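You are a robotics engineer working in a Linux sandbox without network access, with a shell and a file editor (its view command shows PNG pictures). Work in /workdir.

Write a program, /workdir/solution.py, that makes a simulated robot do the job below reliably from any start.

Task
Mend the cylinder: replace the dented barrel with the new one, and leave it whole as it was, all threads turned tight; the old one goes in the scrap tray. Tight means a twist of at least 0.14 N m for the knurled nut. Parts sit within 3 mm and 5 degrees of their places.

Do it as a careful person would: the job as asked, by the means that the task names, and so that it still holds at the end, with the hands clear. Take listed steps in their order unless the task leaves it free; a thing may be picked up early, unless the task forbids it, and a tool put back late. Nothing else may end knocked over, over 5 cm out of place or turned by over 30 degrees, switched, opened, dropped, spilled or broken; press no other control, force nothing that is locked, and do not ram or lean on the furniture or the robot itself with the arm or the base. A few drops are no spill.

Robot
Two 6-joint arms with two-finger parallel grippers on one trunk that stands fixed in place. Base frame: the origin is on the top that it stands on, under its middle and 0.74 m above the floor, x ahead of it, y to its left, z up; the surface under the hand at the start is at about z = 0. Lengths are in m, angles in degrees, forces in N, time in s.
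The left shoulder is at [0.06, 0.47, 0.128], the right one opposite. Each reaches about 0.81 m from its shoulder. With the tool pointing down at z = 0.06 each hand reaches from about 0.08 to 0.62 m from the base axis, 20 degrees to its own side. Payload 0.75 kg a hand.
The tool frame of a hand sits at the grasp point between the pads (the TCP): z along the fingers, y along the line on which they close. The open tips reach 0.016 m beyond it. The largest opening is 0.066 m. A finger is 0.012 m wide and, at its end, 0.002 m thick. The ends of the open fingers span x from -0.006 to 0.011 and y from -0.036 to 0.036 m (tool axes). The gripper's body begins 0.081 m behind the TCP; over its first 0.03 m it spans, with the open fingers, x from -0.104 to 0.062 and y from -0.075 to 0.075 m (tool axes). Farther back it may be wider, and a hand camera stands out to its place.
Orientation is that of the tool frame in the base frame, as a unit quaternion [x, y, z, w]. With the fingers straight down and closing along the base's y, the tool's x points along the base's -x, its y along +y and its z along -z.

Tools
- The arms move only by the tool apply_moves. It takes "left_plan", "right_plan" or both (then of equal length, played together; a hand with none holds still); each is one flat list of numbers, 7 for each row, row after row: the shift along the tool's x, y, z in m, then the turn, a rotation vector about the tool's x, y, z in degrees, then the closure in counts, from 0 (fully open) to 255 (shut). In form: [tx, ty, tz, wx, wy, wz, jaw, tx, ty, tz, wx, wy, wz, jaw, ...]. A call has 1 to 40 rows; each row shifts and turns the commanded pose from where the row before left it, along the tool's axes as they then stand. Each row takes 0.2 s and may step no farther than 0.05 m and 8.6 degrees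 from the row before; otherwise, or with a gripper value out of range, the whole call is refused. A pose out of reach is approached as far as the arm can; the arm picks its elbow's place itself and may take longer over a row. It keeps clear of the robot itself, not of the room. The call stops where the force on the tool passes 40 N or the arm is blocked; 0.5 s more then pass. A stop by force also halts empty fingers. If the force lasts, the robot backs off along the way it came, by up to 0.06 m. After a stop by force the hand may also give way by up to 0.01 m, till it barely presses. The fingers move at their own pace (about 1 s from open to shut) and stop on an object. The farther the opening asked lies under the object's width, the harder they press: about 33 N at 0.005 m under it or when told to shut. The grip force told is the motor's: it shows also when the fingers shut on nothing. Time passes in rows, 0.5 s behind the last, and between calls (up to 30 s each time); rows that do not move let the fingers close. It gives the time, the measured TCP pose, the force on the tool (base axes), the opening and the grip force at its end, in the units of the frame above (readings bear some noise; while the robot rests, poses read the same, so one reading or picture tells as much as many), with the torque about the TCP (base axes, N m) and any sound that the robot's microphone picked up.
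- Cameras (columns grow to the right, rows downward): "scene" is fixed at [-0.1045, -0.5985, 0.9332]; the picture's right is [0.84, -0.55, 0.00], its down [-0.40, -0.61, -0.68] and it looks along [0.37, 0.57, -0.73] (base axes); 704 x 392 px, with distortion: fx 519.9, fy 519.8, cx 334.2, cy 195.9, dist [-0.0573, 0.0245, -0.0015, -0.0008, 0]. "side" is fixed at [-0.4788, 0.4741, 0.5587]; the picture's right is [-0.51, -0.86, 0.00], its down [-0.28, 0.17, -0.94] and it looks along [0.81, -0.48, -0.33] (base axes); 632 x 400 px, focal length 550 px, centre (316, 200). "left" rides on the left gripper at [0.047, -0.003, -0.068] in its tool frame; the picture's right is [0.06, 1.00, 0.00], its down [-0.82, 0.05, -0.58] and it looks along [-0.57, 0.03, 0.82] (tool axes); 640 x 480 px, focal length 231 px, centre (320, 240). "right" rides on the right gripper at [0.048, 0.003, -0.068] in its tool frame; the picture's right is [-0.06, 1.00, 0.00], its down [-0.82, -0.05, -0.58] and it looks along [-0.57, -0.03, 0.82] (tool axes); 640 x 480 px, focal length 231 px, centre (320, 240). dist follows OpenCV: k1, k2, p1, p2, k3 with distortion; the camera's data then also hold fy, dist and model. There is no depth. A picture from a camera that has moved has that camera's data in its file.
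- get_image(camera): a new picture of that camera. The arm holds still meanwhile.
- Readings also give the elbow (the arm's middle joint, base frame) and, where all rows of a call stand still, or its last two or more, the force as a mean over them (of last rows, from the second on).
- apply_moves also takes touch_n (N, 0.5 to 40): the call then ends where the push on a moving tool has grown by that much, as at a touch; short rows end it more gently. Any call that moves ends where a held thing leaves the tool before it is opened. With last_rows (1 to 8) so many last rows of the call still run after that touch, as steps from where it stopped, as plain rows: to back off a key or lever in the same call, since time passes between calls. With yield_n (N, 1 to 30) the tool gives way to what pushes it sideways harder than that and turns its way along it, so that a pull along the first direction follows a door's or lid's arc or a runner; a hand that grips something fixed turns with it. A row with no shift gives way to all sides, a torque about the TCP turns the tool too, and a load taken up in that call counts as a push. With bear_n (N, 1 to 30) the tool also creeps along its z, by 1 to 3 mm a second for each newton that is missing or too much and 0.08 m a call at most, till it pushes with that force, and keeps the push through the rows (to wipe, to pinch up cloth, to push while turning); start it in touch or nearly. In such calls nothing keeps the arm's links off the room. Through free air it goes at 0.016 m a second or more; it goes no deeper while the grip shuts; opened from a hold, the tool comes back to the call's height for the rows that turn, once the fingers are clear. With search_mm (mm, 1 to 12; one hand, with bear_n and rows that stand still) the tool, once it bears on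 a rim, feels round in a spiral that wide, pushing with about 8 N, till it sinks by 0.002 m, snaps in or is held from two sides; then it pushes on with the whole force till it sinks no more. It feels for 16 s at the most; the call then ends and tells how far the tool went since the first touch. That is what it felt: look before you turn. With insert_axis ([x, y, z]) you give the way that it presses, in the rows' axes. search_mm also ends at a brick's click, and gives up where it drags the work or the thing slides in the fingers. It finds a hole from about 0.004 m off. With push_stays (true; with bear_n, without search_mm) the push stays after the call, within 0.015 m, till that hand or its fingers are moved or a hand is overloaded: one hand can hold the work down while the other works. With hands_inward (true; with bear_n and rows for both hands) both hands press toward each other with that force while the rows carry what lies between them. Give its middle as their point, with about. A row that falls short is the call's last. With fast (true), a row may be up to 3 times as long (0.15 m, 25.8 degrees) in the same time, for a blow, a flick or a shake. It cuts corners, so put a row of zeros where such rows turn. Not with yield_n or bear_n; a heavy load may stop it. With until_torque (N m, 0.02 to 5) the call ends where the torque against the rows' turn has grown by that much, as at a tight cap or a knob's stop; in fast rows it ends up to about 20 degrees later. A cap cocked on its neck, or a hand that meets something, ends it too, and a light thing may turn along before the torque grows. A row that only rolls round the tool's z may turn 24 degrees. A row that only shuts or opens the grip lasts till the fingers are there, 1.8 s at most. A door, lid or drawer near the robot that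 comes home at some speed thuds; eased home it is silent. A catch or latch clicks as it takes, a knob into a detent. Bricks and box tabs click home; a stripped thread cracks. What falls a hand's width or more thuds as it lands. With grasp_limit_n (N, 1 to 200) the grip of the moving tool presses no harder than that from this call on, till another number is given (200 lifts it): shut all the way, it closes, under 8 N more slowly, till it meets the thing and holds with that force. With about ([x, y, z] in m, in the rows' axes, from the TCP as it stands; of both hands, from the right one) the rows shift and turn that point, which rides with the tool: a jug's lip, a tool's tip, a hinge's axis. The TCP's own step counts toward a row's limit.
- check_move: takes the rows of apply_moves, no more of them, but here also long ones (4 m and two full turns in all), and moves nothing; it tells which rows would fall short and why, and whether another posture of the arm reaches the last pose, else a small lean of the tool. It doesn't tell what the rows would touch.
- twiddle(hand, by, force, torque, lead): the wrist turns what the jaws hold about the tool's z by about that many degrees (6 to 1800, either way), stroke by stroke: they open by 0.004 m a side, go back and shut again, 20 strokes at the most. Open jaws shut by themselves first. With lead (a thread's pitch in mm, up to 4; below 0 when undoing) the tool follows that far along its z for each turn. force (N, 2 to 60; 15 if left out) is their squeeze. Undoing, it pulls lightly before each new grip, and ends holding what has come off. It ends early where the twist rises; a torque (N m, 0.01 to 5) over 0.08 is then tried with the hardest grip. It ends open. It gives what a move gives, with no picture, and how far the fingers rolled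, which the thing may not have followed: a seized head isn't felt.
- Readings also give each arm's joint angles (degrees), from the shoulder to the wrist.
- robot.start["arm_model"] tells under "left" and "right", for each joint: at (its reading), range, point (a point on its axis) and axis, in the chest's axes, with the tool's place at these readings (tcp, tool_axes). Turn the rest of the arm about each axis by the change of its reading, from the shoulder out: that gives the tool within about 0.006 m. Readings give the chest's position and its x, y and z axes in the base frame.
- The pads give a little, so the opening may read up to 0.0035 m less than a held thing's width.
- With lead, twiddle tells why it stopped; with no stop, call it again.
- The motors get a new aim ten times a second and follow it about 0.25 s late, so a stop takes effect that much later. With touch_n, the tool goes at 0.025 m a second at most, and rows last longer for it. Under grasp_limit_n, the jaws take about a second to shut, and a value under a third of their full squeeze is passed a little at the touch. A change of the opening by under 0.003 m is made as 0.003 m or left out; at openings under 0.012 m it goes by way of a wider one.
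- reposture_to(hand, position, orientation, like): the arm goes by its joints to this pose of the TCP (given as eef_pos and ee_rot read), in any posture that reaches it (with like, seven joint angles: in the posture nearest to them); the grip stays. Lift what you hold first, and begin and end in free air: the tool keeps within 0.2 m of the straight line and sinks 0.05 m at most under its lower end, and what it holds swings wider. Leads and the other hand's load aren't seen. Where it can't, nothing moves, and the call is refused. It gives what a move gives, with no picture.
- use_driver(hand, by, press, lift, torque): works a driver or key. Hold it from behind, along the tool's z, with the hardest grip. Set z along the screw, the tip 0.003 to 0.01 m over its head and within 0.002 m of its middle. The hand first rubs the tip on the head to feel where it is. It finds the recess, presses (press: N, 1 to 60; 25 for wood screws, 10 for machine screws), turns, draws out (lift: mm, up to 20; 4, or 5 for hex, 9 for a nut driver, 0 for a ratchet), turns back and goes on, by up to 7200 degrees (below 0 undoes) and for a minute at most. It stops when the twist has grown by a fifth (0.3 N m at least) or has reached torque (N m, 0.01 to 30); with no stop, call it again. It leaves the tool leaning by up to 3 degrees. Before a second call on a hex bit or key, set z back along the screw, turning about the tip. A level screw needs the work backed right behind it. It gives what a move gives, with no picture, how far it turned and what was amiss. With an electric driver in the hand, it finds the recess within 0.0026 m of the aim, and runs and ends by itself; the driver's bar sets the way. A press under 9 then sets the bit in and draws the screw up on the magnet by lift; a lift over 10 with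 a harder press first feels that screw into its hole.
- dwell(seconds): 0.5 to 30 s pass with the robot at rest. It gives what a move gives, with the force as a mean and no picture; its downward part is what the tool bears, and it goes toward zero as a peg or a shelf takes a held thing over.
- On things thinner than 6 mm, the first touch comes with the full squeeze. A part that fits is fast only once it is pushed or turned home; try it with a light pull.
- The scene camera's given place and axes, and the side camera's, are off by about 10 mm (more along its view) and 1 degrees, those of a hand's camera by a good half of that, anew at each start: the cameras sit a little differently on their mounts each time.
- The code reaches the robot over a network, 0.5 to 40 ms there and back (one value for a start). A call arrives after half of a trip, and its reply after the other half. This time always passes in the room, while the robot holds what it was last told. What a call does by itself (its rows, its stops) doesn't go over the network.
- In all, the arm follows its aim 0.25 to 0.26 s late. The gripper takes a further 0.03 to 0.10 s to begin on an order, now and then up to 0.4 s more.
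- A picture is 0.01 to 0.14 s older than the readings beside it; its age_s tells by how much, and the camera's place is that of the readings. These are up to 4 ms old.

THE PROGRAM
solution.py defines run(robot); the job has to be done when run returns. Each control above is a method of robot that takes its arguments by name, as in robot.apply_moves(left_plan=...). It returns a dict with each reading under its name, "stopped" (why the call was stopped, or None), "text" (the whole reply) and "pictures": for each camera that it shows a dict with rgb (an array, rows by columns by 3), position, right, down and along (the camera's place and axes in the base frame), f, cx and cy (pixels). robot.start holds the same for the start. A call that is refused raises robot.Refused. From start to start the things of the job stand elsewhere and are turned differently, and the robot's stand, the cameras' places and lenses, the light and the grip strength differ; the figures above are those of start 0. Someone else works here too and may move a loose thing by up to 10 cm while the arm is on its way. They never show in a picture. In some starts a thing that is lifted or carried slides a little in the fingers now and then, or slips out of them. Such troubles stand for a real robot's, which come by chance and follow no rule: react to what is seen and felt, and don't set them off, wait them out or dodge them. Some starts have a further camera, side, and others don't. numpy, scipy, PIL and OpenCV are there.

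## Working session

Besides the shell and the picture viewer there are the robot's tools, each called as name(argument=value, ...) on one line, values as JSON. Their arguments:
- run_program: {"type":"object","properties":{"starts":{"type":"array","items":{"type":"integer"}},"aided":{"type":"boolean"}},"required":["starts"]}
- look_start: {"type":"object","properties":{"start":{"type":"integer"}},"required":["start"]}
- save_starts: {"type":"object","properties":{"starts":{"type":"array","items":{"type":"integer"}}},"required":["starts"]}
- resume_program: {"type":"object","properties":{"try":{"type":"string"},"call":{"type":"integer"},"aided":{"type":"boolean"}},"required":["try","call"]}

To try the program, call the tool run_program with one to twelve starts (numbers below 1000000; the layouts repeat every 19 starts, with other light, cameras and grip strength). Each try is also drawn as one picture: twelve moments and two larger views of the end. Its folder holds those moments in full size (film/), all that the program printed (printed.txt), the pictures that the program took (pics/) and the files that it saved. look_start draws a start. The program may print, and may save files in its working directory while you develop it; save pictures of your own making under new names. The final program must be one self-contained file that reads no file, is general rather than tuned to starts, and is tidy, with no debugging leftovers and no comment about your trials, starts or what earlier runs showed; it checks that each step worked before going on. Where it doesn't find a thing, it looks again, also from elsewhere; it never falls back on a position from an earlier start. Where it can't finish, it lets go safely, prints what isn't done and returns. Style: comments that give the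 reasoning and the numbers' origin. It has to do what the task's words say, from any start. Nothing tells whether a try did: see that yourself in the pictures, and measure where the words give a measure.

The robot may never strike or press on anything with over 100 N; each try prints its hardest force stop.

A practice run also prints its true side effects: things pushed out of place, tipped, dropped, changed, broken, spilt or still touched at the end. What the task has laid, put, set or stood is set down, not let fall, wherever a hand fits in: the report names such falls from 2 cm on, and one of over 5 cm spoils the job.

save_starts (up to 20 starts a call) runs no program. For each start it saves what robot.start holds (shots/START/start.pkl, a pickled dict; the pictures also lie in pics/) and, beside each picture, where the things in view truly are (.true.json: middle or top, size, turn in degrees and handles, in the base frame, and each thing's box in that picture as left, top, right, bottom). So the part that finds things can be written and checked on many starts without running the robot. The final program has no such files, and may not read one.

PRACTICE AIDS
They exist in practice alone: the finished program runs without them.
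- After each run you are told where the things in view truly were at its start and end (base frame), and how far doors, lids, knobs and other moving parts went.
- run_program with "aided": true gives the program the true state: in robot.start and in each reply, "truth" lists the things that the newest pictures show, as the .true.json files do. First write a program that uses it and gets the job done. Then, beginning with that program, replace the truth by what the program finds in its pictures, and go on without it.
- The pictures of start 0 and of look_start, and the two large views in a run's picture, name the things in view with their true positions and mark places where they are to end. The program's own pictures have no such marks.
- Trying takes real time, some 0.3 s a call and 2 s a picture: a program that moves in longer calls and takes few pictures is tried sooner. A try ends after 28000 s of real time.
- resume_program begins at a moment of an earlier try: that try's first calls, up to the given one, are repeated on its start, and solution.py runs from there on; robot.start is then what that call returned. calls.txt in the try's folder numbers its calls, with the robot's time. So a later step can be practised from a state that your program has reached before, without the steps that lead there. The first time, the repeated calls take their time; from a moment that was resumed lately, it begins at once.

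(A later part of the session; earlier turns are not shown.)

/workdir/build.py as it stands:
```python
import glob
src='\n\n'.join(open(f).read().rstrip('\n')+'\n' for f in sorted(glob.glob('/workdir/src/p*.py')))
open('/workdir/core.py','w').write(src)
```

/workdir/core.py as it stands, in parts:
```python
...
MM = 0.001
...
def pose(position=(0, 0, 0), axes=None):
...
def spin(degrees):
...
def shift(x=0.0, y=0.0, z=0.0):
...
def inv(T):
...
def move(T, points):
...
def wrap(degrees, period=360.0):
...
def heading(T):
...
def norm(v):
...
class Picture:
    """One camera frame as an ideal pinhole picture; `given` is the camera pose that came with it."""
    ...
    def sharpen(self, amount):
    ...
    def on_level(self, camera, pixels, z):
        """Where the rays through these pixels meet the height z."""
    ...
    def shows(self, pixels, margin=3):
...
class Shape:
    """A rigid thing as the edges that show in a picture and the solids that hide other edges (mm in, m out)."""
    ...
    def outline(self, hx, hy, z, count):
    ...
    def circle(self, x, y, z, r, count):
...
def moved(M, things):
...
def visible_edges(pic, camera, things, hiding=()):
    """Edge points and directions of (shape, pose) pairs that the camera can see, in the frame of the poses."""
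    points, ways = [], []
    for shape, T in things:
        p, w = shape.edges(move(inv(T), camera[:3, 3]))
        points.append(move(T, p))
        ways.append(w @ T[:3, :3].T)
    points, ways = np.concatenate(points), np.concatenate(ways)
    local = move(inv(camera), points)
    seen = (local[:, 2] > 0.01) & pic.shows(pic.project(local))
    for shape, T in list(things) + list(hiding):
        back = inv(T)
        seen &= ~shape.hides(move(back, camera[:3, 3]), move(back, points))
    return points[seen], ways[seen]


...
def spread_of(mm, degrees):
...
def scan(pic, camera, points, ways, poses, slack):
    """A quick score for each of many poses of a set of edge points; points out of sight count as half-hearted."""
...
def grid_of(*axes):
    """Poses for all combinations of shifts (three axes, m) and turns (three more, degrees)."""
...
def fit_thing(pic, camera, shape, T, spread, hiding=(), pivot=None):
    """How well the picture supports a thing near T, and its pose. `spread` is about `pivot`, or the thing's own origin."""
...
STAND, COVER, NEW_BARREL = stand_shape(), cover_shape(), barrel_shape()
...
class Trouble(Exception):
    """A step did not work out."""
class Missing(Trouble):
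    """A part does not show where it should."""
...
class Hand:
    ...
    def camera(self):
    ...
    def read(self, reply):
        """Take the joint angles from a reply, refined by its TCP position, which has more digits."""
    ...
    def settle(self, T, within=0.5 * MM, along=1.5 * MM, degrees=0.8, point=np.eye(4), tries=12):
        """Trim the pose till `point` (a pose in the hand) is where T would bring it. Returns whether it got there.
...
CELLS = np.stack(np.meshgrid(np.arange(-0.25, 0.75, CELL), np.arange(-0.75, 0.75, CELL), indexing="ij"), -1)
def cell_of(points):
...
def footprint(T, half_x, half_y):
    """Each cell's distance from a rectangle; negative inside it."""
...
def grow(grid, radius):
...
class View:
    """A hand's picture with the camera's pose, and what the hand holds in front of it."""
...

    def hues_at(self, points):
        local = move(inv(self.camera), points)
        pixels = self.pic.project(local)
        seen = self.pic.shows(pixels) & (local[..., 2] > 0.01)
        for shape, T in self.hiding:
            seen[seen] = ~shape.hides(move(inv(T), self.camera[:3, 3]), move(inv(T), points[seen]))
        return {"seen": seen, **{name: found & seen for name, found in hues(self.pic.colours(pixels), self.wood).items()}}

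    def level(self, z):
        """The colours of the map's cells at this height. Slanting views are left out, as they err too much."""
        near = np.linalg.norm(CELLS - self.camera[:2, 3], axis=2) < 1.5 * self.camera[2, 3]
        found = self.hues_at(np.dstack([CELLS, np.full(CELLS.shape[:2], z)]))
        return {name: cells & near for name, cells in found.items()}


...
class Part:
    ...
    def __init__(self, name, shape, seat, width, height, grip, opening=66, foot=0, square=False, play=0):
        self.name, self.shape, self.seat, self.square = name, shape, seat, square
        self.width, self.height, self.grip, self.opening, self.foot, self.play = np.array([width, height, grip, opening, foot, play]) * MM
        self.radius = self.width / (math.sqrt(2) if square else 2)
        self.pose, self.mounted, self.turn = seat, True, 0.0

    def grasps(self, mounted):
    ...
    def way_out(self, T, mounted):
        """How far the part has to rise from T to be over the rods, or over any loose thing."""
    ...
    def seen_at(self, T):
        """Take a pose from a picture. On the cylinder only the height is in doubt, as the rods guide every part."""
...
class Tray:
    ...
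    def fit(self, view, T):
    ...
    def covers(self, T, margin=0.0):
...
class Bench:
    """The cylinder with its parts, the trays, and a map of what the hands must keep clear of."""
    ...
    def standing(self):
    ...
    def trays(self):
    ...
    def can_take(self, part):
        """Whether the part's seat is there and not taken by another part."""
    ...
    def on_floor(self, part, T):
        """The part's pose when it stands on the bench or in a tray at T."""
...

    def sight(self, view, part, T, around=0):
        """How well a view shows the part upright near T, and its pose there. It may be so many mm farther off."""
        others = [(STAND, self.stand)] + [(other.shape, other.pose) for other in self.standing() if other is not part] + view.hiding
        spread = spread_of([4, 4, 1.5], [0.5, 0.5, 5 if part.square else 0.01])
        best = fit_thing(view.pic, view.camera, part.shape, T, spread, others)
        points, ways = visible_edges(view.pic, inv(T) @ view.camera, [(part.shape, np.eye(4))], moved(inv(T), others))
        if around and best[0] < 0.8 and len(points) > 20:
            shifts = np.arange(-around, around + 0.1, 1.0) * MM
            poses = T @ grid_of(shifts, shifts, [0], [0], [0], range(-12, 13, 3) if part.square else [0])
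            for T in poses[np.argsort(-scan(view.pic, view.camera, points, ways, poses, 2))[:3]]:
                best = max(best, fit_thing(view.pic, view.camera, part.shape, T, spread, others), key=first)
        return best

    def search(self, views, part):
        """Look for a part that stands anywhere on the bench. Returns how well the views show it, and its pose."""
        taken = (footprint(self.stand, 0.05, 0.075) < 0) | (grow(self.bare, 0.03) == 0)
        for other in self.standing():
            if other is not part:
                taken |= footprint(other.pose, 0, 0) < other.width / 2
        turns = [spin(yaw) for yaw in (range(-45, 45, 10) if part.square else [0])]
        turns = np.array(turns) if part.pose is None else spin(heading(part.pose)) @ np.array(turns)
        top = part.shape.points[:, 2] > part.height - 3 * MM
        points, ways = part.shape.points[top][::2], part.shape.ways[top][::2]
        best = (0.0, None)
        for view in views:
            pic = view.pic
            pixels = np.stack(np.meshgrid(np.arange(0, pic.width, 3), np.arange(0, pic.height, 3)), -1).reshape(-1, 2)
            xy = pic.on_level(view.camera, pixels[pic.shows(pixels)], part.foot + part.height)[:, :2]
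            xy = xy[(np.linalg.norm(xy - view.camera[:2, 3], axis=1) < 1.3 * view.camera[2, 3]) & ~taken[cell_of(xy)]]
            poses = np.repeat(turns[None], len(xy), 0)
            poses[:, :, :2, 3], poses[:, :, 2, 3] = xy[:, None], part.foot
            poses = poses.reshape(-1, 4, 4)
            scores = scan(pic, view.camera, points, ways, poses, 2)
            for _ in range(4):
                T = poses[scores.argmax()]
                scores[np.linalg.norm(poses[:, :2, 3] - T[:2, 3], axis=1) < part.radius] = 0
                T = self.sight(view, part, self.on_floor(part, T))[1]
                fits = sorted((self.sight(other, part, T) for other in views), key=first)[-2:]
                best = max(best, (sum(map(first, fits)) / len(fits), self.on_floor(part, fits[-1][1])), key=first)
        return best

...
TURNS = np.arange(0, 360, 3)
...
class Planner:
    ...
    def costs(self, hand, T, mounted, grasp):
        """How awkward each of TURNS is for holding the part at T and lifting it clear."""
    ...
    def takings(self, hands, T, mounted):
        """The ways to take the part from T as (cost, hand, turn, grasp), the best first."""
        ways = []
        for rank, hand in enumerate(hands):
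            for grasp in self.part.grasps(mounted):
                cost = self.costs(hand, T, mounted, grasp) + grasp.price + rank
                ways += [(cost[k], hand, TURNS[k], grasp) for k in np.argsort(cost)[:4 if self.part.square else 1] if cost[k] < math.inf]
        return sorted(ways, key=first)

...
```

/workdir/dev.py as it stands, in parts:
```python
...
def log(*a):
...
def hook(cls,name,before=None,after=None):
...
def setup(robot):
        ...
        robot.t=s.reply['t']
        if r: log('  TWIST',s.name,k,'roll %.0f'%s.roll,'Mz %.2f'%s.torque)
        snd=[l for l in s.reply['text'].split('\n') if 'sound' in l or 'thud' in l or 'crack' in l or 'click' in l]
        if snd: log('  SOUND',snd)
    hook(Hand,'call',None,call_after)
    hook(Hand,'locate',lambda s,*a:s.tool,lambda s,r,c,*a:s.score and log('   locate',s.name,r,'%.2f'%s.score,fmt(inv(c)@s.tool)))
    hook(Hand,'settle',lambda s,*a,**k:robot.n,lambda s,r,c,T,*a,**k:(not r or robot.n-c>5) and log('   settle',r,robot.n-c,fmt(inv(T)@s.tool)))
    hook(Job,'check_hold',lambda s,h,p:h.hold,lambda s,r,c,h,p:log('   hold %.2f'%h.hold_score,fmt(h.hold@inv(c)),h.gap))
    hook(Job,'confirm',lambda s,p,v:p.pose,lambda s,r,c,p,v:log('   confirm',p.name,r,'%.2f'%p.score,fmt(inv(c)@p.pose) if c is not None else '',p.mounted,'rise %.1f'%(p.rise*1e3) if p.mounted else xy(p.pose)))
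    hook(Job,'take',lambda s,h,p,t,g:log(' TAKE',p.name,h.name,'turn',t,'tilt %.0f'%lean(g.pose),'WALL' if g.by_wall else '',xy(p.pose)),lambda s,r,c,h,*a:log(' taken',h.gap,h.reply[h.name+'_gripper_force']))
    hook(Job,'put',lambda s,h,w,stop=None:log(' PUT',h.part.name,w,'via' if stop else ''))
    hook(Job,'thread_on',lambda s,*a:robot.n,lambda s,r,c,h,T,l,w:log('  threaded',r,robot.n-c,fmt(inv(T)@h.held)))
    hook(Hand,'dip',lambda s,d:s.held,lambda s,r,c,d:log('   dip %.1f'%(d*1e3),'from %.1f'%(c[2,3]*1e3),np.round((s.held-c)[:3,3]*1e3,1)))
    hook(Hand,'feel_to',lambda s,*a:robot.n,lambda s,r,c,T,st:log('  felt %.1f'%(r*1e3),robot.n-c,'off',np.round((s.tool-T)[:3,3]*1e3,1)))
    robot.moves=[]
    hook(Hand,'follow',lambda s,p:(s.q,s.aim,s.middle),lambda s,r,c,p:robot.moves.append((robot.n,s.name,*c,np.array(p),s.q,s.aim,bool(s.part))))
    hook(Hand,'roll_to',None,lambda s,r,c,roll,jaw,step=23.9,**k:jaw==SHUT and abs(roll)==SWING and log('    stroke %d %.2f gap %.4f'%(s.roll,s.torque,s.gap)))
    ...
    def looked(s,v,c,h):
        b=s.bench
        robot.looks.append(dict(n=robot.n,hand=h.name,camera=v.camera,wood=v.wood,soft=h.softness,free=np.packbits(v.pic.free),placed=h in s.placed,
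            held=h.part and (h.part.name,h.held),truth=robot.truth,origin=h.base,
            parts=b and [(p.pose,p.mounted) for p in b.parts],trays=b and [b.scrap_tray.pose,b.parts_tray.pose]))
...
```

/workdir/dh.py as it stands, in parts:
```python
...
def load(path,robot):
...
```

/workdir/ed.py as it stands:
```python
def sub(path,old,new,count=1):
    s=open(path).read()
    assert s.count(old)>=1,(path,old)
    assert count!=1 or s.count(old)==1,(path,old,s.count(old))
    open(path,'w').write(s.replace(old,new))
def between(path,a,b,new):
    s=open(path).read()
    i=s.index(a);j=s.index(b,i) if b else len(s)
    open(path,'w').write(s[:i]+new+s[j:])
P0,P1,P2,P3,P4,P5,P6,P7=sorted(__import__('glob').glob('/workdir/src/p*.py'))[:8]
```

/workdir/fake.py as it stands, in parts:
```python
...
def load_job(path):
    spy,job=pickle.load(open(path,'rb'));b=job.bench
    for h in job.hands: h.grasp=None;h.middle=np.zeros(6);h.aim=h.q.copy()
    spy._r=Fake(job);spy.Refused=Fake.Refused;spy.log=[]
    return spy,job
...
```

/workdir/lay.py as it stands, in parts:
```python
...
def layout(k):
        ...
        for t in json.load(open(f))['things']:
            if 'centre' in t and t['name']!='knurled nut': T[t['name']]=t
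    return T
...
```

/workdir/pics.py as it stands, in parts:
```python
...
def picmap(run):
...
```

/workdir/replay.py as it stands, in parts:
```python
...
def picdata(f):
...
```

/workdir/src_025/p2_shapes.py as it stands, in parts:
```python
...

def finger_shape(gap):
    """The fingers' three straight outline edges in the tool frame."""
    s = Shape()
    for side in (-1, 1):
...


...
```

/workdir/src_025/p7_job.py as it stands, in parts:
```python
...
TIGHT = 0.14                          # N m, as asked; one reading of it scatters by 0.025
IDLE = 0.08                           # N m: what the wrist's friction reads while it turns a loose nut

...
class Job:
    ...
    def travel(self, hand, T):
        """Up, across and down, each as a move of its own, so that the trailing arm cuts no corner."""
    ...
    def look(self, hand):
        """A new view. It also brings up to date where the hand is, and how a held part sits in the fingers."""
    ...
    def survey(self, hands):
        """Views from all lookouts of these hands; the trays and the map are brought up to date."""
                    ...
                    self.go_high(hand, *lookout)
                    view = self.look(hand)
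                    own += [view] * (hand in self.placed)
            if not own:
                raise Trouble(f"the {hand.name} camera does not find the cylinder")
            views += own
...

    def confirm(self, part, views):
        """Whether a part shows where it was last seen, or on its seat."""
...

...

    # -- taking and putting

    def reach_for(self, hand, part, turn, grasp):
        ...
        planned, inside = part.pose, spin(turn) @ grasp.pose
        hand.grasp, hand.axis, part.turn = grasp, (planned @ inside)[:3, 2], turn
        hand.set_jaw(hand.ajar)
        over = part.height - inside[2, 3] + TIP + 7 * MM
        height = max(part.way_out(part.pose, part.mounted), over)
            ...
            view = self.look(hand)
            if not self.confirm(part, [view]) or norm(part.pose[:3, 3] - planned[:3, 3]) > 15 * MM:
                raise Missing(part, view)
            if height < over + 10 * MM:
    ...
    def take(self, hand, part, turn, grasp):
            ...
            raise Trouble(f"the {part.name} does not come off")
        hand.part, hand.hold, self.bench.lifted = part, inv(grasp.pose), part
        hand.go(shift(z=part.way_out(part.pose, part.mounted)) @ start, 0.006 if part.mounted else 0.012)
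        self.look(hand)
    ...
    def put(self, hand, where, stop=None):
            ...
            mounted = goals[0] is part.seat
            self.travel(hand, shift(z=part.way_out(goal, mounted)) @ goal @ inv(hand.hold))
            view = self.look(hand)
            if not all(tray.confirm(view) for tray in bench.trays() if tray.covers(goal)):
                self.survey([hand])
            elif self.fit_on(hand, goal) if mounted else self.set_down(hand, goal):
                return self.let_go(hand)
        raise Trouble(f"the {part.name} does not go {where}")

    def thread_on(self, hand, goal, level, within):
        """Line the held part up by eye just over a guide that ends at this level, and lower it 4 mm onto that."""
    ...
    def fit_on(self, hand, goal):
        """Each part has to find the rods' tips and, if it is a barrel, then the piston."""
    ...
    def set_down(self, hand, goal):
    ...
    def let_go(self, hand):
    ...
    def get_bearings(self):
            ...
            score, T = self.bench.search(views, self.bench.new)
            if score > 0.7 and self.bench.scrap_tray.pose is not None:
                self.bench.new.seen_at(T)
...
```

```bash
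cd /workdir && cat > lk.py <<'E'
"""recorded looks as Views"""
from dh import *
from replay import picdata,picmap
import copy
class Looks:
    def __init__(s,run):
        s.run=run;s.L=pickle.load(open(f'/workdir/runs/{run}/looks.pkl','rb'));s.m=picmap(run)
        spy,s.job=pickle.load(open(f'/workdir/runs/{run}/step0.pkl','rb'));s.stand=s.job.bench.stand
        c=[t for t in spy.start['truth'] if t['name']=='end cover'][0]['centre']
        s.off=s.stand[:2,3]-c[:2];s.yaw=wrap(heading(s.stand)-[t for t in spy.start['truth'] if t['name']=='end cover'][0]['yaw'],90);s.c=np.array(c)
    def to_map(s,p): return s.stand[:3,3]*[1,1,0]+spin(s.yaw)[:3,:3]@(np.array(p)-s.c*[1,1,0])
    def bench(s,l):
        b=Bench(s.stand);b.bare=s.job.bench.bare;b.origin=s.job.bench.origin
        for p,(T,m) in zip(b.parts,l['parts']): p.pose,p.mounted=T,m
        b.scrap_tray.pose,b.parts_tray.pose=l['trays']
        if l['held']: b.lifted=[p for p in b.parts if p.name==l['held'][0]][0]
        return b
    def view(s,l):
        v=View.__new__(View);v.pic=Picture(picdata('/workdir/'+s.m[l['n']]));v.pic.sharpen(l['soft'])
        v.pic.free=np.unpackbits(l['free']).reshape(480,640)>0;v.camera,v.wood=l['camera'],l['wood']
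        v.hiding=[(s.bench(l).lifted.shape,l['held'][1])] if l['held'] else []
        return v
    def at(s,n): return [l for l in s.L if l['n']>=n][0]
E
cat > t10.py <<'E'
from lk import *
import sys
def skin(p):
    if p.play: return Shape().circle(0,0,20,7,16).points
    if p.square: return Shape().outline(15,15,20,4).points
    return np.r_[Shape().circle(0,0,40,25,8).points,Shape().circle(0,0,60,25,8).points]
rows=[]
for run in sys.argv[1:]:
    K=Looks(run)
    for l in K.L:
        if not l['placed'] or l['n']<26: continue
        b=K.bench(l);v=K.view(l)
        for p in b.standing():
            if p.mounted: continue
            # only where truth agrees
            if min(norm(K.to_map(t['centre'])[:2]-p.pose[:2,3]) for t in l['truth'] if 'centre' in t)>.012: continue
            sc,T=b.sight(v,p,p.pose)
            others=[(STAND,b.stand)]+[(o.shape,o.pose) for o in b.standing() if o is not p]+v.hiding
            n=len(visible_edges(v.pic,v.camera,[(p.shape,T)],others)[0])
            if n<30: continue
            keep=v.hiding;v.hiding=others;h=v.hues_at(move(T,skin(p)));v.hiding=keep
            s=max(h['seen'].sum(),1)
            rows.append((run,l['n'],p.name[:3],norm(T[:3,3]-v.camera[:3,3]),sc,n,h['seen'].sum(),*[h[k].sum()/s for k in('brass','wood','blue','red')]))
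pickle.dump(rows,open('/tmp/rows_%s.pkl'%sys.argv[1],'wb'))
E
export OMP_NUM_THREADS=1 OPENBLAS_NUM_THREADS=1; (python3 t10.py 025_start14 025_start3 025_start18 & python3 t10.py 025_start6 025_start13 025_start7; wait); python3 - <<'E'
import pickle,numpy as np
R=pickle.load(open('/tmp/rows_025_start14.pkl','rb'))+pickle.load(open('/tmp/rows_025_start6.pkl','rb'))
np.set_printoptions(precision=2,suppress=True,linewidth=200)
for nm in ('nut','end','new','den'):
  for lo,hi in ((0,.2),(.2,.3),(.3,.45),(.45,1)):
    A=np.array([r[3:] for r in R if r[2]==nm and lo<=r[3]<hi and r[6]>5])
    if len(A)<3: continue
    q=lambda k:np.percentile(A[:,k],[0,5,20,50,80,100])
    print(nm,lo,len(A),'score',q(1),'brass',q(4),'wood',q(5)[3:],'blue',q(6)[3:],'red',q(7)[3:])
E
```

```text
nut 0 159 score [0.66 0.74 0.87 0.93 0.96 1.  ] brass [0.94 1.   1.   1.   1.   1.  ] wood [0. 0. 0.] blue [0. 0. 0.] red [0. 0. 0.]
nut 0.2 39 score [0.85 0.86 0.93 0.93 0.97 0.98] brass [1. 1. 1. 1. 1. 1.] wood [0. 0. 0.] blue [0. 0. 0.] red [0. 0. 0.]
nut 0.3 46 score [0.81 0.84 0.91 0.94 0.97 0.99] brass [0.25 0.64 1.   1.   1.   1.  ] wood [0.   0.   0.75] blue [0. 0. 0.] red [0. 0. 0.]
nut 0.45 24 score [0.92 0.92 0.94 0.95 0.97 0.99] brass [0.   0.02 0.88 1.   1.   1.  ] wood [0.   0.12 0.88] blue [0. 0. 0.] red [0. 0. 0.]
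end 0 18 score [0.72 0.73 0.86 0.93 0.96 0.98] brass [0. 0. 0. 0. 0. 0.] wood [0. 0. 0.] blue [0.   0.   0.56] red [0. 0. 0.]
end 0.3 4 score [0.91 0.91 0.93 0.96 0.98 0.98] brass [0. 0. 0. 0. 0. 0.] wood [0. 0. 0.] blue [0. 0. 0.] red [0. 0. 0.]
new 0 15 score [0.41 0.6  0.72 0.77 0.81 0.86] brass [0.   0.   0.   0.   0.07 0.17] wood [0.62 0.75 0.92] blue [0.   0.   0.08] red [0. 0. 0.]
new 0.2 42 score [0.1  0.44 0.75 0.8  0.85 0.94] brass [0.   0.   0.   0.   0.06 0.19] wood [0.69 0.75 1.  ] blue [0. 0. 0.] red [0. 0. 0.]
new 0.3 17 score [0.55 0.67 0.74 0.78 0.86 0.93] brass [0.   0.   0.   0.   0.07 0.25] wood [0.69 0.83 1.  ] blue [0. 0. 0.] red [0. 0. 0.]
den 0 6 score [0.7  0.72 0.76 0.78 0.8  0.8 ] brass [0. 0. 0. 0. 0. 0.] wood [0.   0.06 0.12] blue [0. 0. 0.] red [0.44 0.56 0.75]
den 0.2 6 score [0.73 0.76 0.84 0.85 0.86 0.86] brass [0. 0. 0. 0. 0. 0.] wood [0.03 0.12 0.17] blue [0.03 0.08 0.12] red [0.62 0.75 0.77]
den 0.3 72 score [0.43 0.7  0.77 0.86 0.89 0.94] brass [0. 0. 0. 0. 0. 0.] wood [0.   0.07 0.31] blue [0.   0.   0.12] red [0.38 0.66 0.81]
den 0.45 25 score [0.09 0.4  0.7  0.82 0.86 0.92] brass [0. 0. 0. 0. 0. 0.] wood [0.   0.01 0.25] blue [0.   0.   0.06] red [0.25 0.73 0.9 ]
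```

```bash
cd /workdir && python3 - <<'E'
from ed import *
between(P5,"    def sight(self, view, part, T, around=0):","ZZZ_END" if False else None,"") if False else None
s=open(P5).read()
i=s.index("    def sight(self, view, part, T, around=0):")
s=s[:i]+'''    def sight(self, view, part, T, around=0):
        """How well a view shows the part near T, and its pose there; None if it is hidden. It may be so many mm farther off."""
        others = [(STAND, self.stand)] + [(other.shape, other.pose) for other in self.standing() if other is not part] + view.hiding
        spread = spread_of([4, 4, 1.5], [0.5, 0.5, 5 if part.square else 0.01])

        def fitted(T):
            score, T = fit_thing(view.pic, view.camera, part.shape, T, spread, others)
            # From afar a nut has few edges, which print or a knot in the wood can mimic; its brass head they cannot.
            if part.play:
                head = view.hues_at(move(T, NUT_HEAD), others)
                score *= 1 - 0.5 * np.mean(head["seen"] & ~head["brass"])
            return score, T

        points, ways = visible_edges(view.pic, inv(T) @ view.camera, [(part.shape, np.eye(4))], moved(inv(T), others))
        if len(points) < 20:
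            return 0.0, None
        best = fitted(T)
        if around and best[0] < 0.8:
            shifts = np.arange(-around, around + 0.1, 1.0) * MM
            poses = T @ grid_of(shifts, shifts, [0], [0], [0], range(-12, 13, 3) if part.square else [0])
            best = max([best] + [fitted(T) for T in poses[np.argsort(-scan(view.pic, view.camera, points, ways, poses, 2))[:3]]], key=first)
        return best

    def seats(self, part):
        return [part.seat @ shift(z=rise) for rise in np.arange(0, part.play + 1e-6, 3 * MM)] * self.can_take(part)

    def leads(self, view, part):
        """The four places on the bench where a view most looks like the part's top."""
        pic = view.pic
        taken = (footprint(self.stand, 0.05, 0.075) < 0) | (grow(self.bare, 0.03) == 0)
        for other in self.standing():
            if other is not part:
                taken |= footprint(other.pose, 0, 0) < other.width / 2
        turns = np.array([part.seat @ spin(yaw) for yaw in (range(-45, 45, 10) if part.square else [0])])
        top = part.shape.points[:, 2] > part.height - 3 * MM
        pixels = np.stack(np.meshgrid(np.arange(0, pic.width, 3), np.arange(0, pic.height, 3)), -1).reshape(-1, 2)
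        xy = pic.on_level(view.camera, pixels[pic.shows(pixels)], part.foot + part.height)[:, :2]
        xy = xy[(np.linalg.norm(xy - view.camera[:2, 3], axis=1) < 0.15 + view.camera[2, 3]) & ~taken[cell_of(xy)]]
        poses = np.repeat(turns[None], len(xy), 0)
        poses[:, :, :2, 3], poses[:, :, 2, 3] = xy[:, None], part.foot
        poses = poses.reshape(-1, 4, 4)
        scores = scan(pic, view.camera, part.shape.points[top][::2], part.shape.ways[top][::2], poses, 2)
        for _ in range(4):
            T = poses[scores.argmax()]
            scores[np.linalg.norm(poses[:, :2, 3] - T[:2, 3], axis=1) < part.radius] = 0
            yield self.sight(view, part, self.on_floor(part, T))[1]

    def search(self, views, part):
        """Look for a part on its seat, where it was, and all over the bench. Returns how well the views agree on it, and its pose."""
        leads = self.seats(part) + [T for view in views for T in self.leads(view, part)]
        leads += [self.sight(view, part, part.pose, 12)[1] for view in views if part.pose is not None]
        best = (0.0, None)
        self.cands = []
        for T in [T for T in leads if T is not None]:
            fits = [fit for fit in (self.sight(view, part, T) for view in views) if fit[1] is not None]
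            if fits:
                # Half a vote against keeps a chance likeness in a single view from winning.
                score = (sum(map(first, fits)) + 0.25) / (len(fits) + 0.5)
                best = max(best, (score, max(fits, key=first)[1]), key=first)
                self.cands.append((score, max(fits, key=first)[1], [f[0] for f in fits]))
        return best
'''
open(P5,'w').write(s)
sub(P2,"\n\ndef finger_shape","NUT_HEAD = Shape().circle(0, 0, 20, 7, 16).points\n\n\ndef finger_shape")
sub(P4,"    def hues_at(self, points):","    def hues_at(self, points, hiding):")
sub(P4,"        for shape, T in self.hiding:\n            seen[seen]","        for shape, T in hiding:\n            seen[seen]")
sub(P4,"np.full(CELLS.shape[:2], z)]))","np.full(CELLS.shape[:2], z)]), self.hiding)")
E
python3 build.py; sed -n 28,36p src/p2_shapes.py
cat > t11.py <<'E'
from lk import *
import sys
def report(K,ls,k,forget):
    b=K.bench(ls[-1]);p=b.parts[k];views=[K.view(l) for l in ls]
    if b.scrap_tray.pose is None: b.scrap_tray,b.parts_tray=K.job.bench.scrap_tray,K.job.bench.parts_tray
    if forget: p.pose=None;p.mounted=False
    t=time.time();b.search(views,p);t=time.time()-t
    nm={'nut':'knurled nut'}.get(p.name[:3],p.name)
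    tr=[K.to_map(x['centre']) for l in ls for x in l['truth'] if x['name']==nm]
    good=[c for c in b.cands if min(norm(q[:2]-c[1][:2,3]) for q in tr)<.008];bad=[c for c in b.cands if min(norm(q[:2]-c[1][:2,3]) for q in tr)>=.008]
    f=lambda L:(lambda c:'%.2f %s %s'%(c[0],np.round(c[1][:3,3],3),np.round(c[2],2)))(max(L,key=first)) if L else '-'
    print(K.run,ls[0]['n'],p.name,'%.0fs'%t,'| GOOD',len(good),f(good),'| BAD',f(bad),flush=True)
for run in sys.argv[1:]:
    K=Looks(run)
    report(K,[l for l in K.L if l['n']<=26 and l['placed']],1,True)
    if run.endswith('14'):
        report(K,[l for l in K.L if 384<=l['n']<=397],3,False)
        for k in (0,3,4,5,6): report(K,[l for l in K.L if 385<=l['n']<=397],k,True)
    if run.endswith('t6'):
        report(K,[l for l in K.L if 709<=l['n']<=722],6,False)
        for k in (0,6): report(K,[l for l in K.L if 710<=l['n']<=722],k,True)
E
export OMP_NUM_THREADS=1 OPENBLAS_NUM_THREADS=1; (python3 t11.py 025_start14 025_start3 & python3 t11.py 025_start6 025_start13 025_start7 025_start18; wait)
```

```text
            .drum(0, 0, 26.2, 0, 70, 10, hollow=True))


STAND, COVER, NEW_BARREL = stand_shape(), cover_shape(), barrel_shape()
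OLD_BARREL = barrel_shape().circle(0, 0, 10.8, 26.6, 30).circle(0, 0, 28.4, 26.6, 30)   # with its red band
NUT = (Shape().circle(0, 0, 20, 10.83, 28).circle(0, 0, 20, 3.15, 12).circle(0, 0, 8, 10.83, 24)
       .drum(0, 0, 10.83, 8, 20, 3).drum(0, 0, 6.45, 0, 8, 2))
NUT_HEAD = Shape().circle(0, 0, 20, 7, 16).points

025_start14 7 new barrel 6s | GOOD 7 0.80 [ 0.112  0.139 -0.001] [0.84 0.82 0.94 0.89 0.72 0.86 0.75 0.72] | BAD 0.54 [ 0.442  0.189 -0.001] [0.73 0.45 0.54 0.54 0.56 0.47]
025_start6 7 new barrel 7s | GOOD 4 0.82 [ 0.034  0.172 -0.001] [0.82 0.88 0.88 0.84 0.86] | BAD 0.52 [ 0.389  0.081 -0.001] [0.51 0.68 0.53 0.4  0.54 0.47 0.48 0.56]
025_start14 384 nut 1 4s | GOOD 4 0.87 [0.24  0.42  0.003] [0.7  0.96 0.96 0.94 0.96] | BAD 0.39 [ 0.437  0.186 -0.   ] [0.34 0.28 0.5 ]
025_start6 709 nut 4 4s | GOOD 4 0.88 [0.223 0.247 0.001] [0.98 0.92 0.85 0.93 0.9  0.92] | BAD 0.47 [ 0.505 -0.06  -0.   ] [0.45]
025_start14 389 dented barrel 2s | GOOD 2 0.74 [ 0.178 -0.127  0.005] [0.84 0.86 0.63] | BAD 0.53 [ 0.443  0.187 -0.001] [0.53 0.56 0.53]
025_start6 714 dented barrel 2s | GOOD 2 0.80 [ 0.167 -0.163  0.003] [0.91 0.81 0.83 0.78] | BAD 0.60 [-0.108  0.429  0.   ] [0.65]
025_start14 389 nut 1 2s | GOOD 4 0.91 [0.24  0.42  0.003] [0.96 0.96 0.94 0.96] | BAD 0.39 [ 0.437  0.186 -0.   ] [0.34 0.28 0.5 ]
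025_start6 714 nut 4 2s | GOOD 3 0.87 [ 0.223  0.247 -0.001] [0.92 0.86 0.93 0.9  0.9 ] | BAD 0.47 [ 0.505 -0.06  -0.   ] [0.45]
025_start14 389 nut 2 2s | GOOD 8 0.91 [0.24  0.42  0.003] [0.96 0.96 0.94 0.96] | BAD 0.39 [ 0.437  0.186 -0.   ] [0.34 0.28 0.5 ]
025_start14 389 nut 3 2s | GOOD 7 0.91 [0.24  0.42  0.003] [0.96 0.96 0.94 0.96] | BAD 0.39 [ 0.437  0.186 -0.   ] [0.34 0.28 0.5 ]
025_start14 389 nut 4 2s | GOOD 8 0.91 [0.24  0.42  0.003] [0.96 0.96 0.94 0.96] | BAD 0.39 [ 0.437  0.186 -0.   ] [0.34 0.28 0.5 ]
025_start13 7 new barrel 6s | GOOD 5 0.74 [ 0.105  0.185 -0.002] [0.74 0.69 0.82 0.74 0.83 0.77 0.72] | BAD 0.51 [0.457 0.27  0.001] [0.52 0.34 0.66 0.52 0.57 0.46]
025_start3 7 new barrel 7s | GOOD 6 0.82 [ 0.168  0.12  -0.001] [0.87 0.79 0.92 0.95 0.85 0.78 0.73] | BAD 0.69 [ 0.177  0.119 -0.001] [0.51 0.79 0.92 0.4  0.85 0.79 0.68]
025_start7 7 new barrel 6s | GOOD 6 0.75 [ 0.142  0.091 -0.001] [0.87 0.76 0.79 0.87 0.65 0.64 0.78] | BAD 0.51 [0.554 0.237 0.   ] [0.4  0.55 0.59 0.53 0.48 0.56]
025_start18 7 new barrel 6s | GOOD 7 0.77 [ 0.163  0.07  -0.001] [0.8  0.84 0.76 0.95 0.65 0.67 0.87] | BAD 0.47 [ 0.456  0.047 -0.   ] [0.45 0.26 0.47 0.56 0.52 0.45 0.55]
```

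```bash
cd /workdir && python3 - <<'E'
from ed import *
sub(P5,"        self.cands = []\n","")
sub(P5,"                self.cands.append((score, max(fits, key=first)[1], [f[0] for f in fits]))\n","")
between(P7,"    def confirm(self, part, views):","    # -- taking and putting",'''    def confirm(self, part, view):
        """Make sure that a part shows where it was last seen, or on its seat."""
        guesses = [(part.pose, 0 if part.mounted else 12)] + [(T, 0) for T in self.bench.seats(part)]
        score, T = max((self.bench.sight(view, part, *guess) for guess in guesses), key=first)
        part.score = score
        if score < 0.6:
            raise Missing(part, view)
        part.seen_at(T)

    def hunt(self, part, views=()):
        """Find a part that is not where it was: with the hand at work and, unless that leaves no doubt, also with the other."""
        views = list(views)
        for hand, needed in zip(list(self.hands), (SURE, LIKELY)):
            views += self.survey([hand])
            score, T = self.bench.search(views, part)
            if score > needed:
                return part.seen_at(T)
        raise Trouble(f"the {part.name} is nowhere to be seen")

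''')
sub(P7,'''            if not self.confirm(part, [view]) or norm(part.pose[:3, 3] - planned[:3, 3]) > 15 * MM:
''','''            self.confirm(part, view)
            if norm(part.pose[:3, 3] - planned[:3, 3]) > 15 * MM:
''')
sub(P7,'''        view = self.look(hand)
        if not self.confirm(part, [view]):
            raise Missing(part, view)
''','''        self.confirm(part, self.look(hand))
''')
sub(P7,"if score > 0.7 and self.bench.scrap_tray.pose is not None:","if score > LIKELY and self.bench.scrap_tray.pose is not None:")
sub(P7,"IDLE = 0.08 ","SURE, LIKELY = 0.72, 0.62             # shares of a part's edges that show: mostly over 0.75 for the part, under 0.6 by chance\nIDLE = 0.08 ")
sub(P7,'''        hand.grasp, hand.axis, part.turn = grasp, (planned @ inside)[:3, 2], turn
''','''        hand.grasp, hand.axis, part.turn = grasp, (planned @ inside)[:3, 2], turn
        part.tried.append(heading(planned) + turn)
''')
sub(P7,'''        hand.part, hand.hold, self.bench.lifted = part, inv(grasp.pose), part
''','''        hand.part, hand.hold, self.bench.lifted, part.tried = part, inv(grasp.pose), part, []
''')
sub(P5,"        self.pose, self.mounted, self.turn = seat, True, 0.0\n","        self.pose, self.mounted = seat, True\n        self.turn, self.tried = 0.0, []   # how the hand is turned on it, and the headings from which it could not be taken\n")
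sub(P6,'''                cost = self.costs(hand, T, mounted, grasp) + grasp.price + rank
''','''                cost = self.costs(hand, T, mounted, grasp) + grasp.price + rank + repeats
''')
sub(P6,'''        ways = []
        for rank, hand in enumerate(hands):
''','''        ways = []
        # What has failed from one side is rather tried from another.
        repeats = 1.5 * sum(abs(wrap(heading(T) + TURNS - tried)) < 20 for tried in self.part.tried)
        for rank, hand in enumerate(hands):
''')
between(P7,"            self.travel(hand, shift(z=part.way_out(goal, mounted)) @ goal @ inv(hand.hold))","        raise Trouble(f\"the {part.name} does not go {where}\")",'''            self.travel(hand, shift(z=part.way_out(goal, mounted)) @ goal @ inv(hand.hold))
            if self.still_there(hand, goal) and (self.fit_on(hand, goal) if mounted else self.set_down(hand, goal)):
                return self.let_go(hand)
''')
sub(P7,"    def thread_on(self",'''    def still_there(self, hand, goal):
        """Look, and if the goal is in a tray that has been moved, find that tray again."""
        view = self.look(hand)
        if all(tray.confirm(view) for tray in self.bench.trays() if tray.covers(goal)):
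            return True
        self.survey([hand])
        return False

    def thread_on(self''')
sub(P7,'''        self.look(hand)
        hand.settle(shift(z=15 * MM)''','''        if not self.still_there(hand, goal):
            return False
        hand.settle(shift(z=15 * MM)''')
sub('dev.py',"""    hook(Job,'confirm',lambda s,p,v:p.pose,lambda s,r,c,p,v:log('   confirm',p.name,r,'%.2f'%p.score,""","""    hook(Missing,'__init__',lambda s,p,v:log('   confirm',p.name,False,'%.2f'%p.score))
    hook(Job,'confirm',lambda s,p,v:p.pose,lambda s,r,c,p,v:log('   confirm',p.name,True,'%.2f'%p.score,""")
sub('fake.py',"    for h in job.hands: h.grasp=None","    for p in b.parts: p.tried=[]\n    for h in job.hands: h.grasp=None")
E
python3 build.py && python3 fake.py runs/024_start3/step0.pkl; grep -n "def put" -A16 src/p7_job.py; cat solution.py; cat summ2.py
```

```text
185:    def put(self, hand, where, stop=None):
186-        """Carry the held part to its place (or to a stop on the way there), lower it till it touches, and let go."""
187-        part, bench = hand.part, self.bench
188-        for _ in range(3):
189-            goals = stop or self.goals(part, where, [hand])
190-            goal = Planner(bench, part).placing(hand, Grasp(inv(hand.hold), hand.grasp.width, hand.grasp.opening), part.turn, goals)[1]
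191-            if goal is None:
192-                break
193-            mounted = goals[0] is part.seat
194-            self.travel(hand, shift(z=part.way_out(goal, mounted)) @ goal @ inv(hand.hold))
195-            if self.still_there(hand, goal) and (self.fit_on(hand, goal) if mounted else self.set_down(hand, goal)):
196-                return self.let_go(hand)
197-        raise Trouble(f"the {part.name} does not go {where}")
198-
199-    def still_there(self, hand, goal):
200-        """Look, and if the goal is in a tray that has been moved, find that tray again."""
201-        view = self.look(hand)
import sys; sys.path.insert(0,'/workdir')
import dev
def run(robot):
    dev.go(robot)
import sys,glob,re
for d in sorted(glob.glob('/workdir/runs/%s_start*'%sys.argv[1]),key=lambda s:int(s.split('start')[1])):
    L=open(d+'/log.txt').read().split('\n');print('==',d.split('/')[-1],[l for l in L if l][-1][:100])
    for l in L:
        if re.search(r'SAY|SOUND|WALL|via|threaded False|tighten False|Error',l) or (len(sys.argv)>2 and re.search(sys.argv[2],l)): print('  ',l[:170])
    print('   settle fails',sum('settle False' in l for l in L),'locate fails',sum(bool(re.search(r'locate \w+ False',l)) for l in L),'min hold',min([float(l.split('hold')[1].split()[0]) for l in L if '  hold ' in l] or [0]))Traceback (most recent call last):
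  File "/workdir/fake.py", line 36, in <module>
    spy,job=load_job(sys.argv[1]);os.chdir('/tmp/fk');dev.setup(spy);job.mend();print('done',spy.n,spy._r.t)
                                                                     ~~~~~~~~^^
  File "/workdir/core.py", line 1684, in mend
    self.persist(*self.steps[0])
    ~~~~~~~~~~~~^^^^^^^^^^^^^^^^
  File "/workdir/dev.py", line 14, in g
    r=f(s,*a,**k)
  File "/workdir/core.py", line 1658, in persist
    return self.fasten(part) if part.play and where == SEAT else self.bring(part, where)
                                                                 ~~~~~~~~~~^^^^^^^^^^^^^
  File "/workdir/core.py", line 1573, in bring
    self.take(hand, part, turn, grasp)
    ~~~~~~~~~^^^^^^^^^^^^^^^^^^^^^^^^^
  File "/workdir/dev.py", line 14, in g
    r=f(s,*a,**k)
  File "/workdir/core.py", line 1472, in take
    self.reach_for(hand, part, turn, grasp)
    ~~~~~~~~~~~~~~^^^^^^^^^^^^^^^^^^^^^^^^^
  File "/workdir/core.py", line 1458, in reach_for
    view = self.look(hand)
  File "/workdir/dev.py", line 15, in g
    if after: after(s,r,c,*a,**k)
              ~~~~~^^^^^^^^^^^^^^
  File "/workdir/dev.py", line 50, in looked
    robot.looks.append(dict(n=robot.n,hand=h.name,camera=v.camera,wood=v.wood,soft=h.softness,free=np.packbits(v.pic.free),placed=h in s.placed,
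                                                         ^^^^^^^^
AttributeError: 'NoneType' object has no attribute 'camera'
```

```bash
cd /workdir && python3 - <<'E'
from ed import *
sub('dev.py',"        b=s.bench\n        robot.looks","        b=s.bench\n        if v is None: return\n        robot.looks")
E
python3 fake.py runs/024_start3/step0.pkl
```

```text
done 513 956.1000000000602
```

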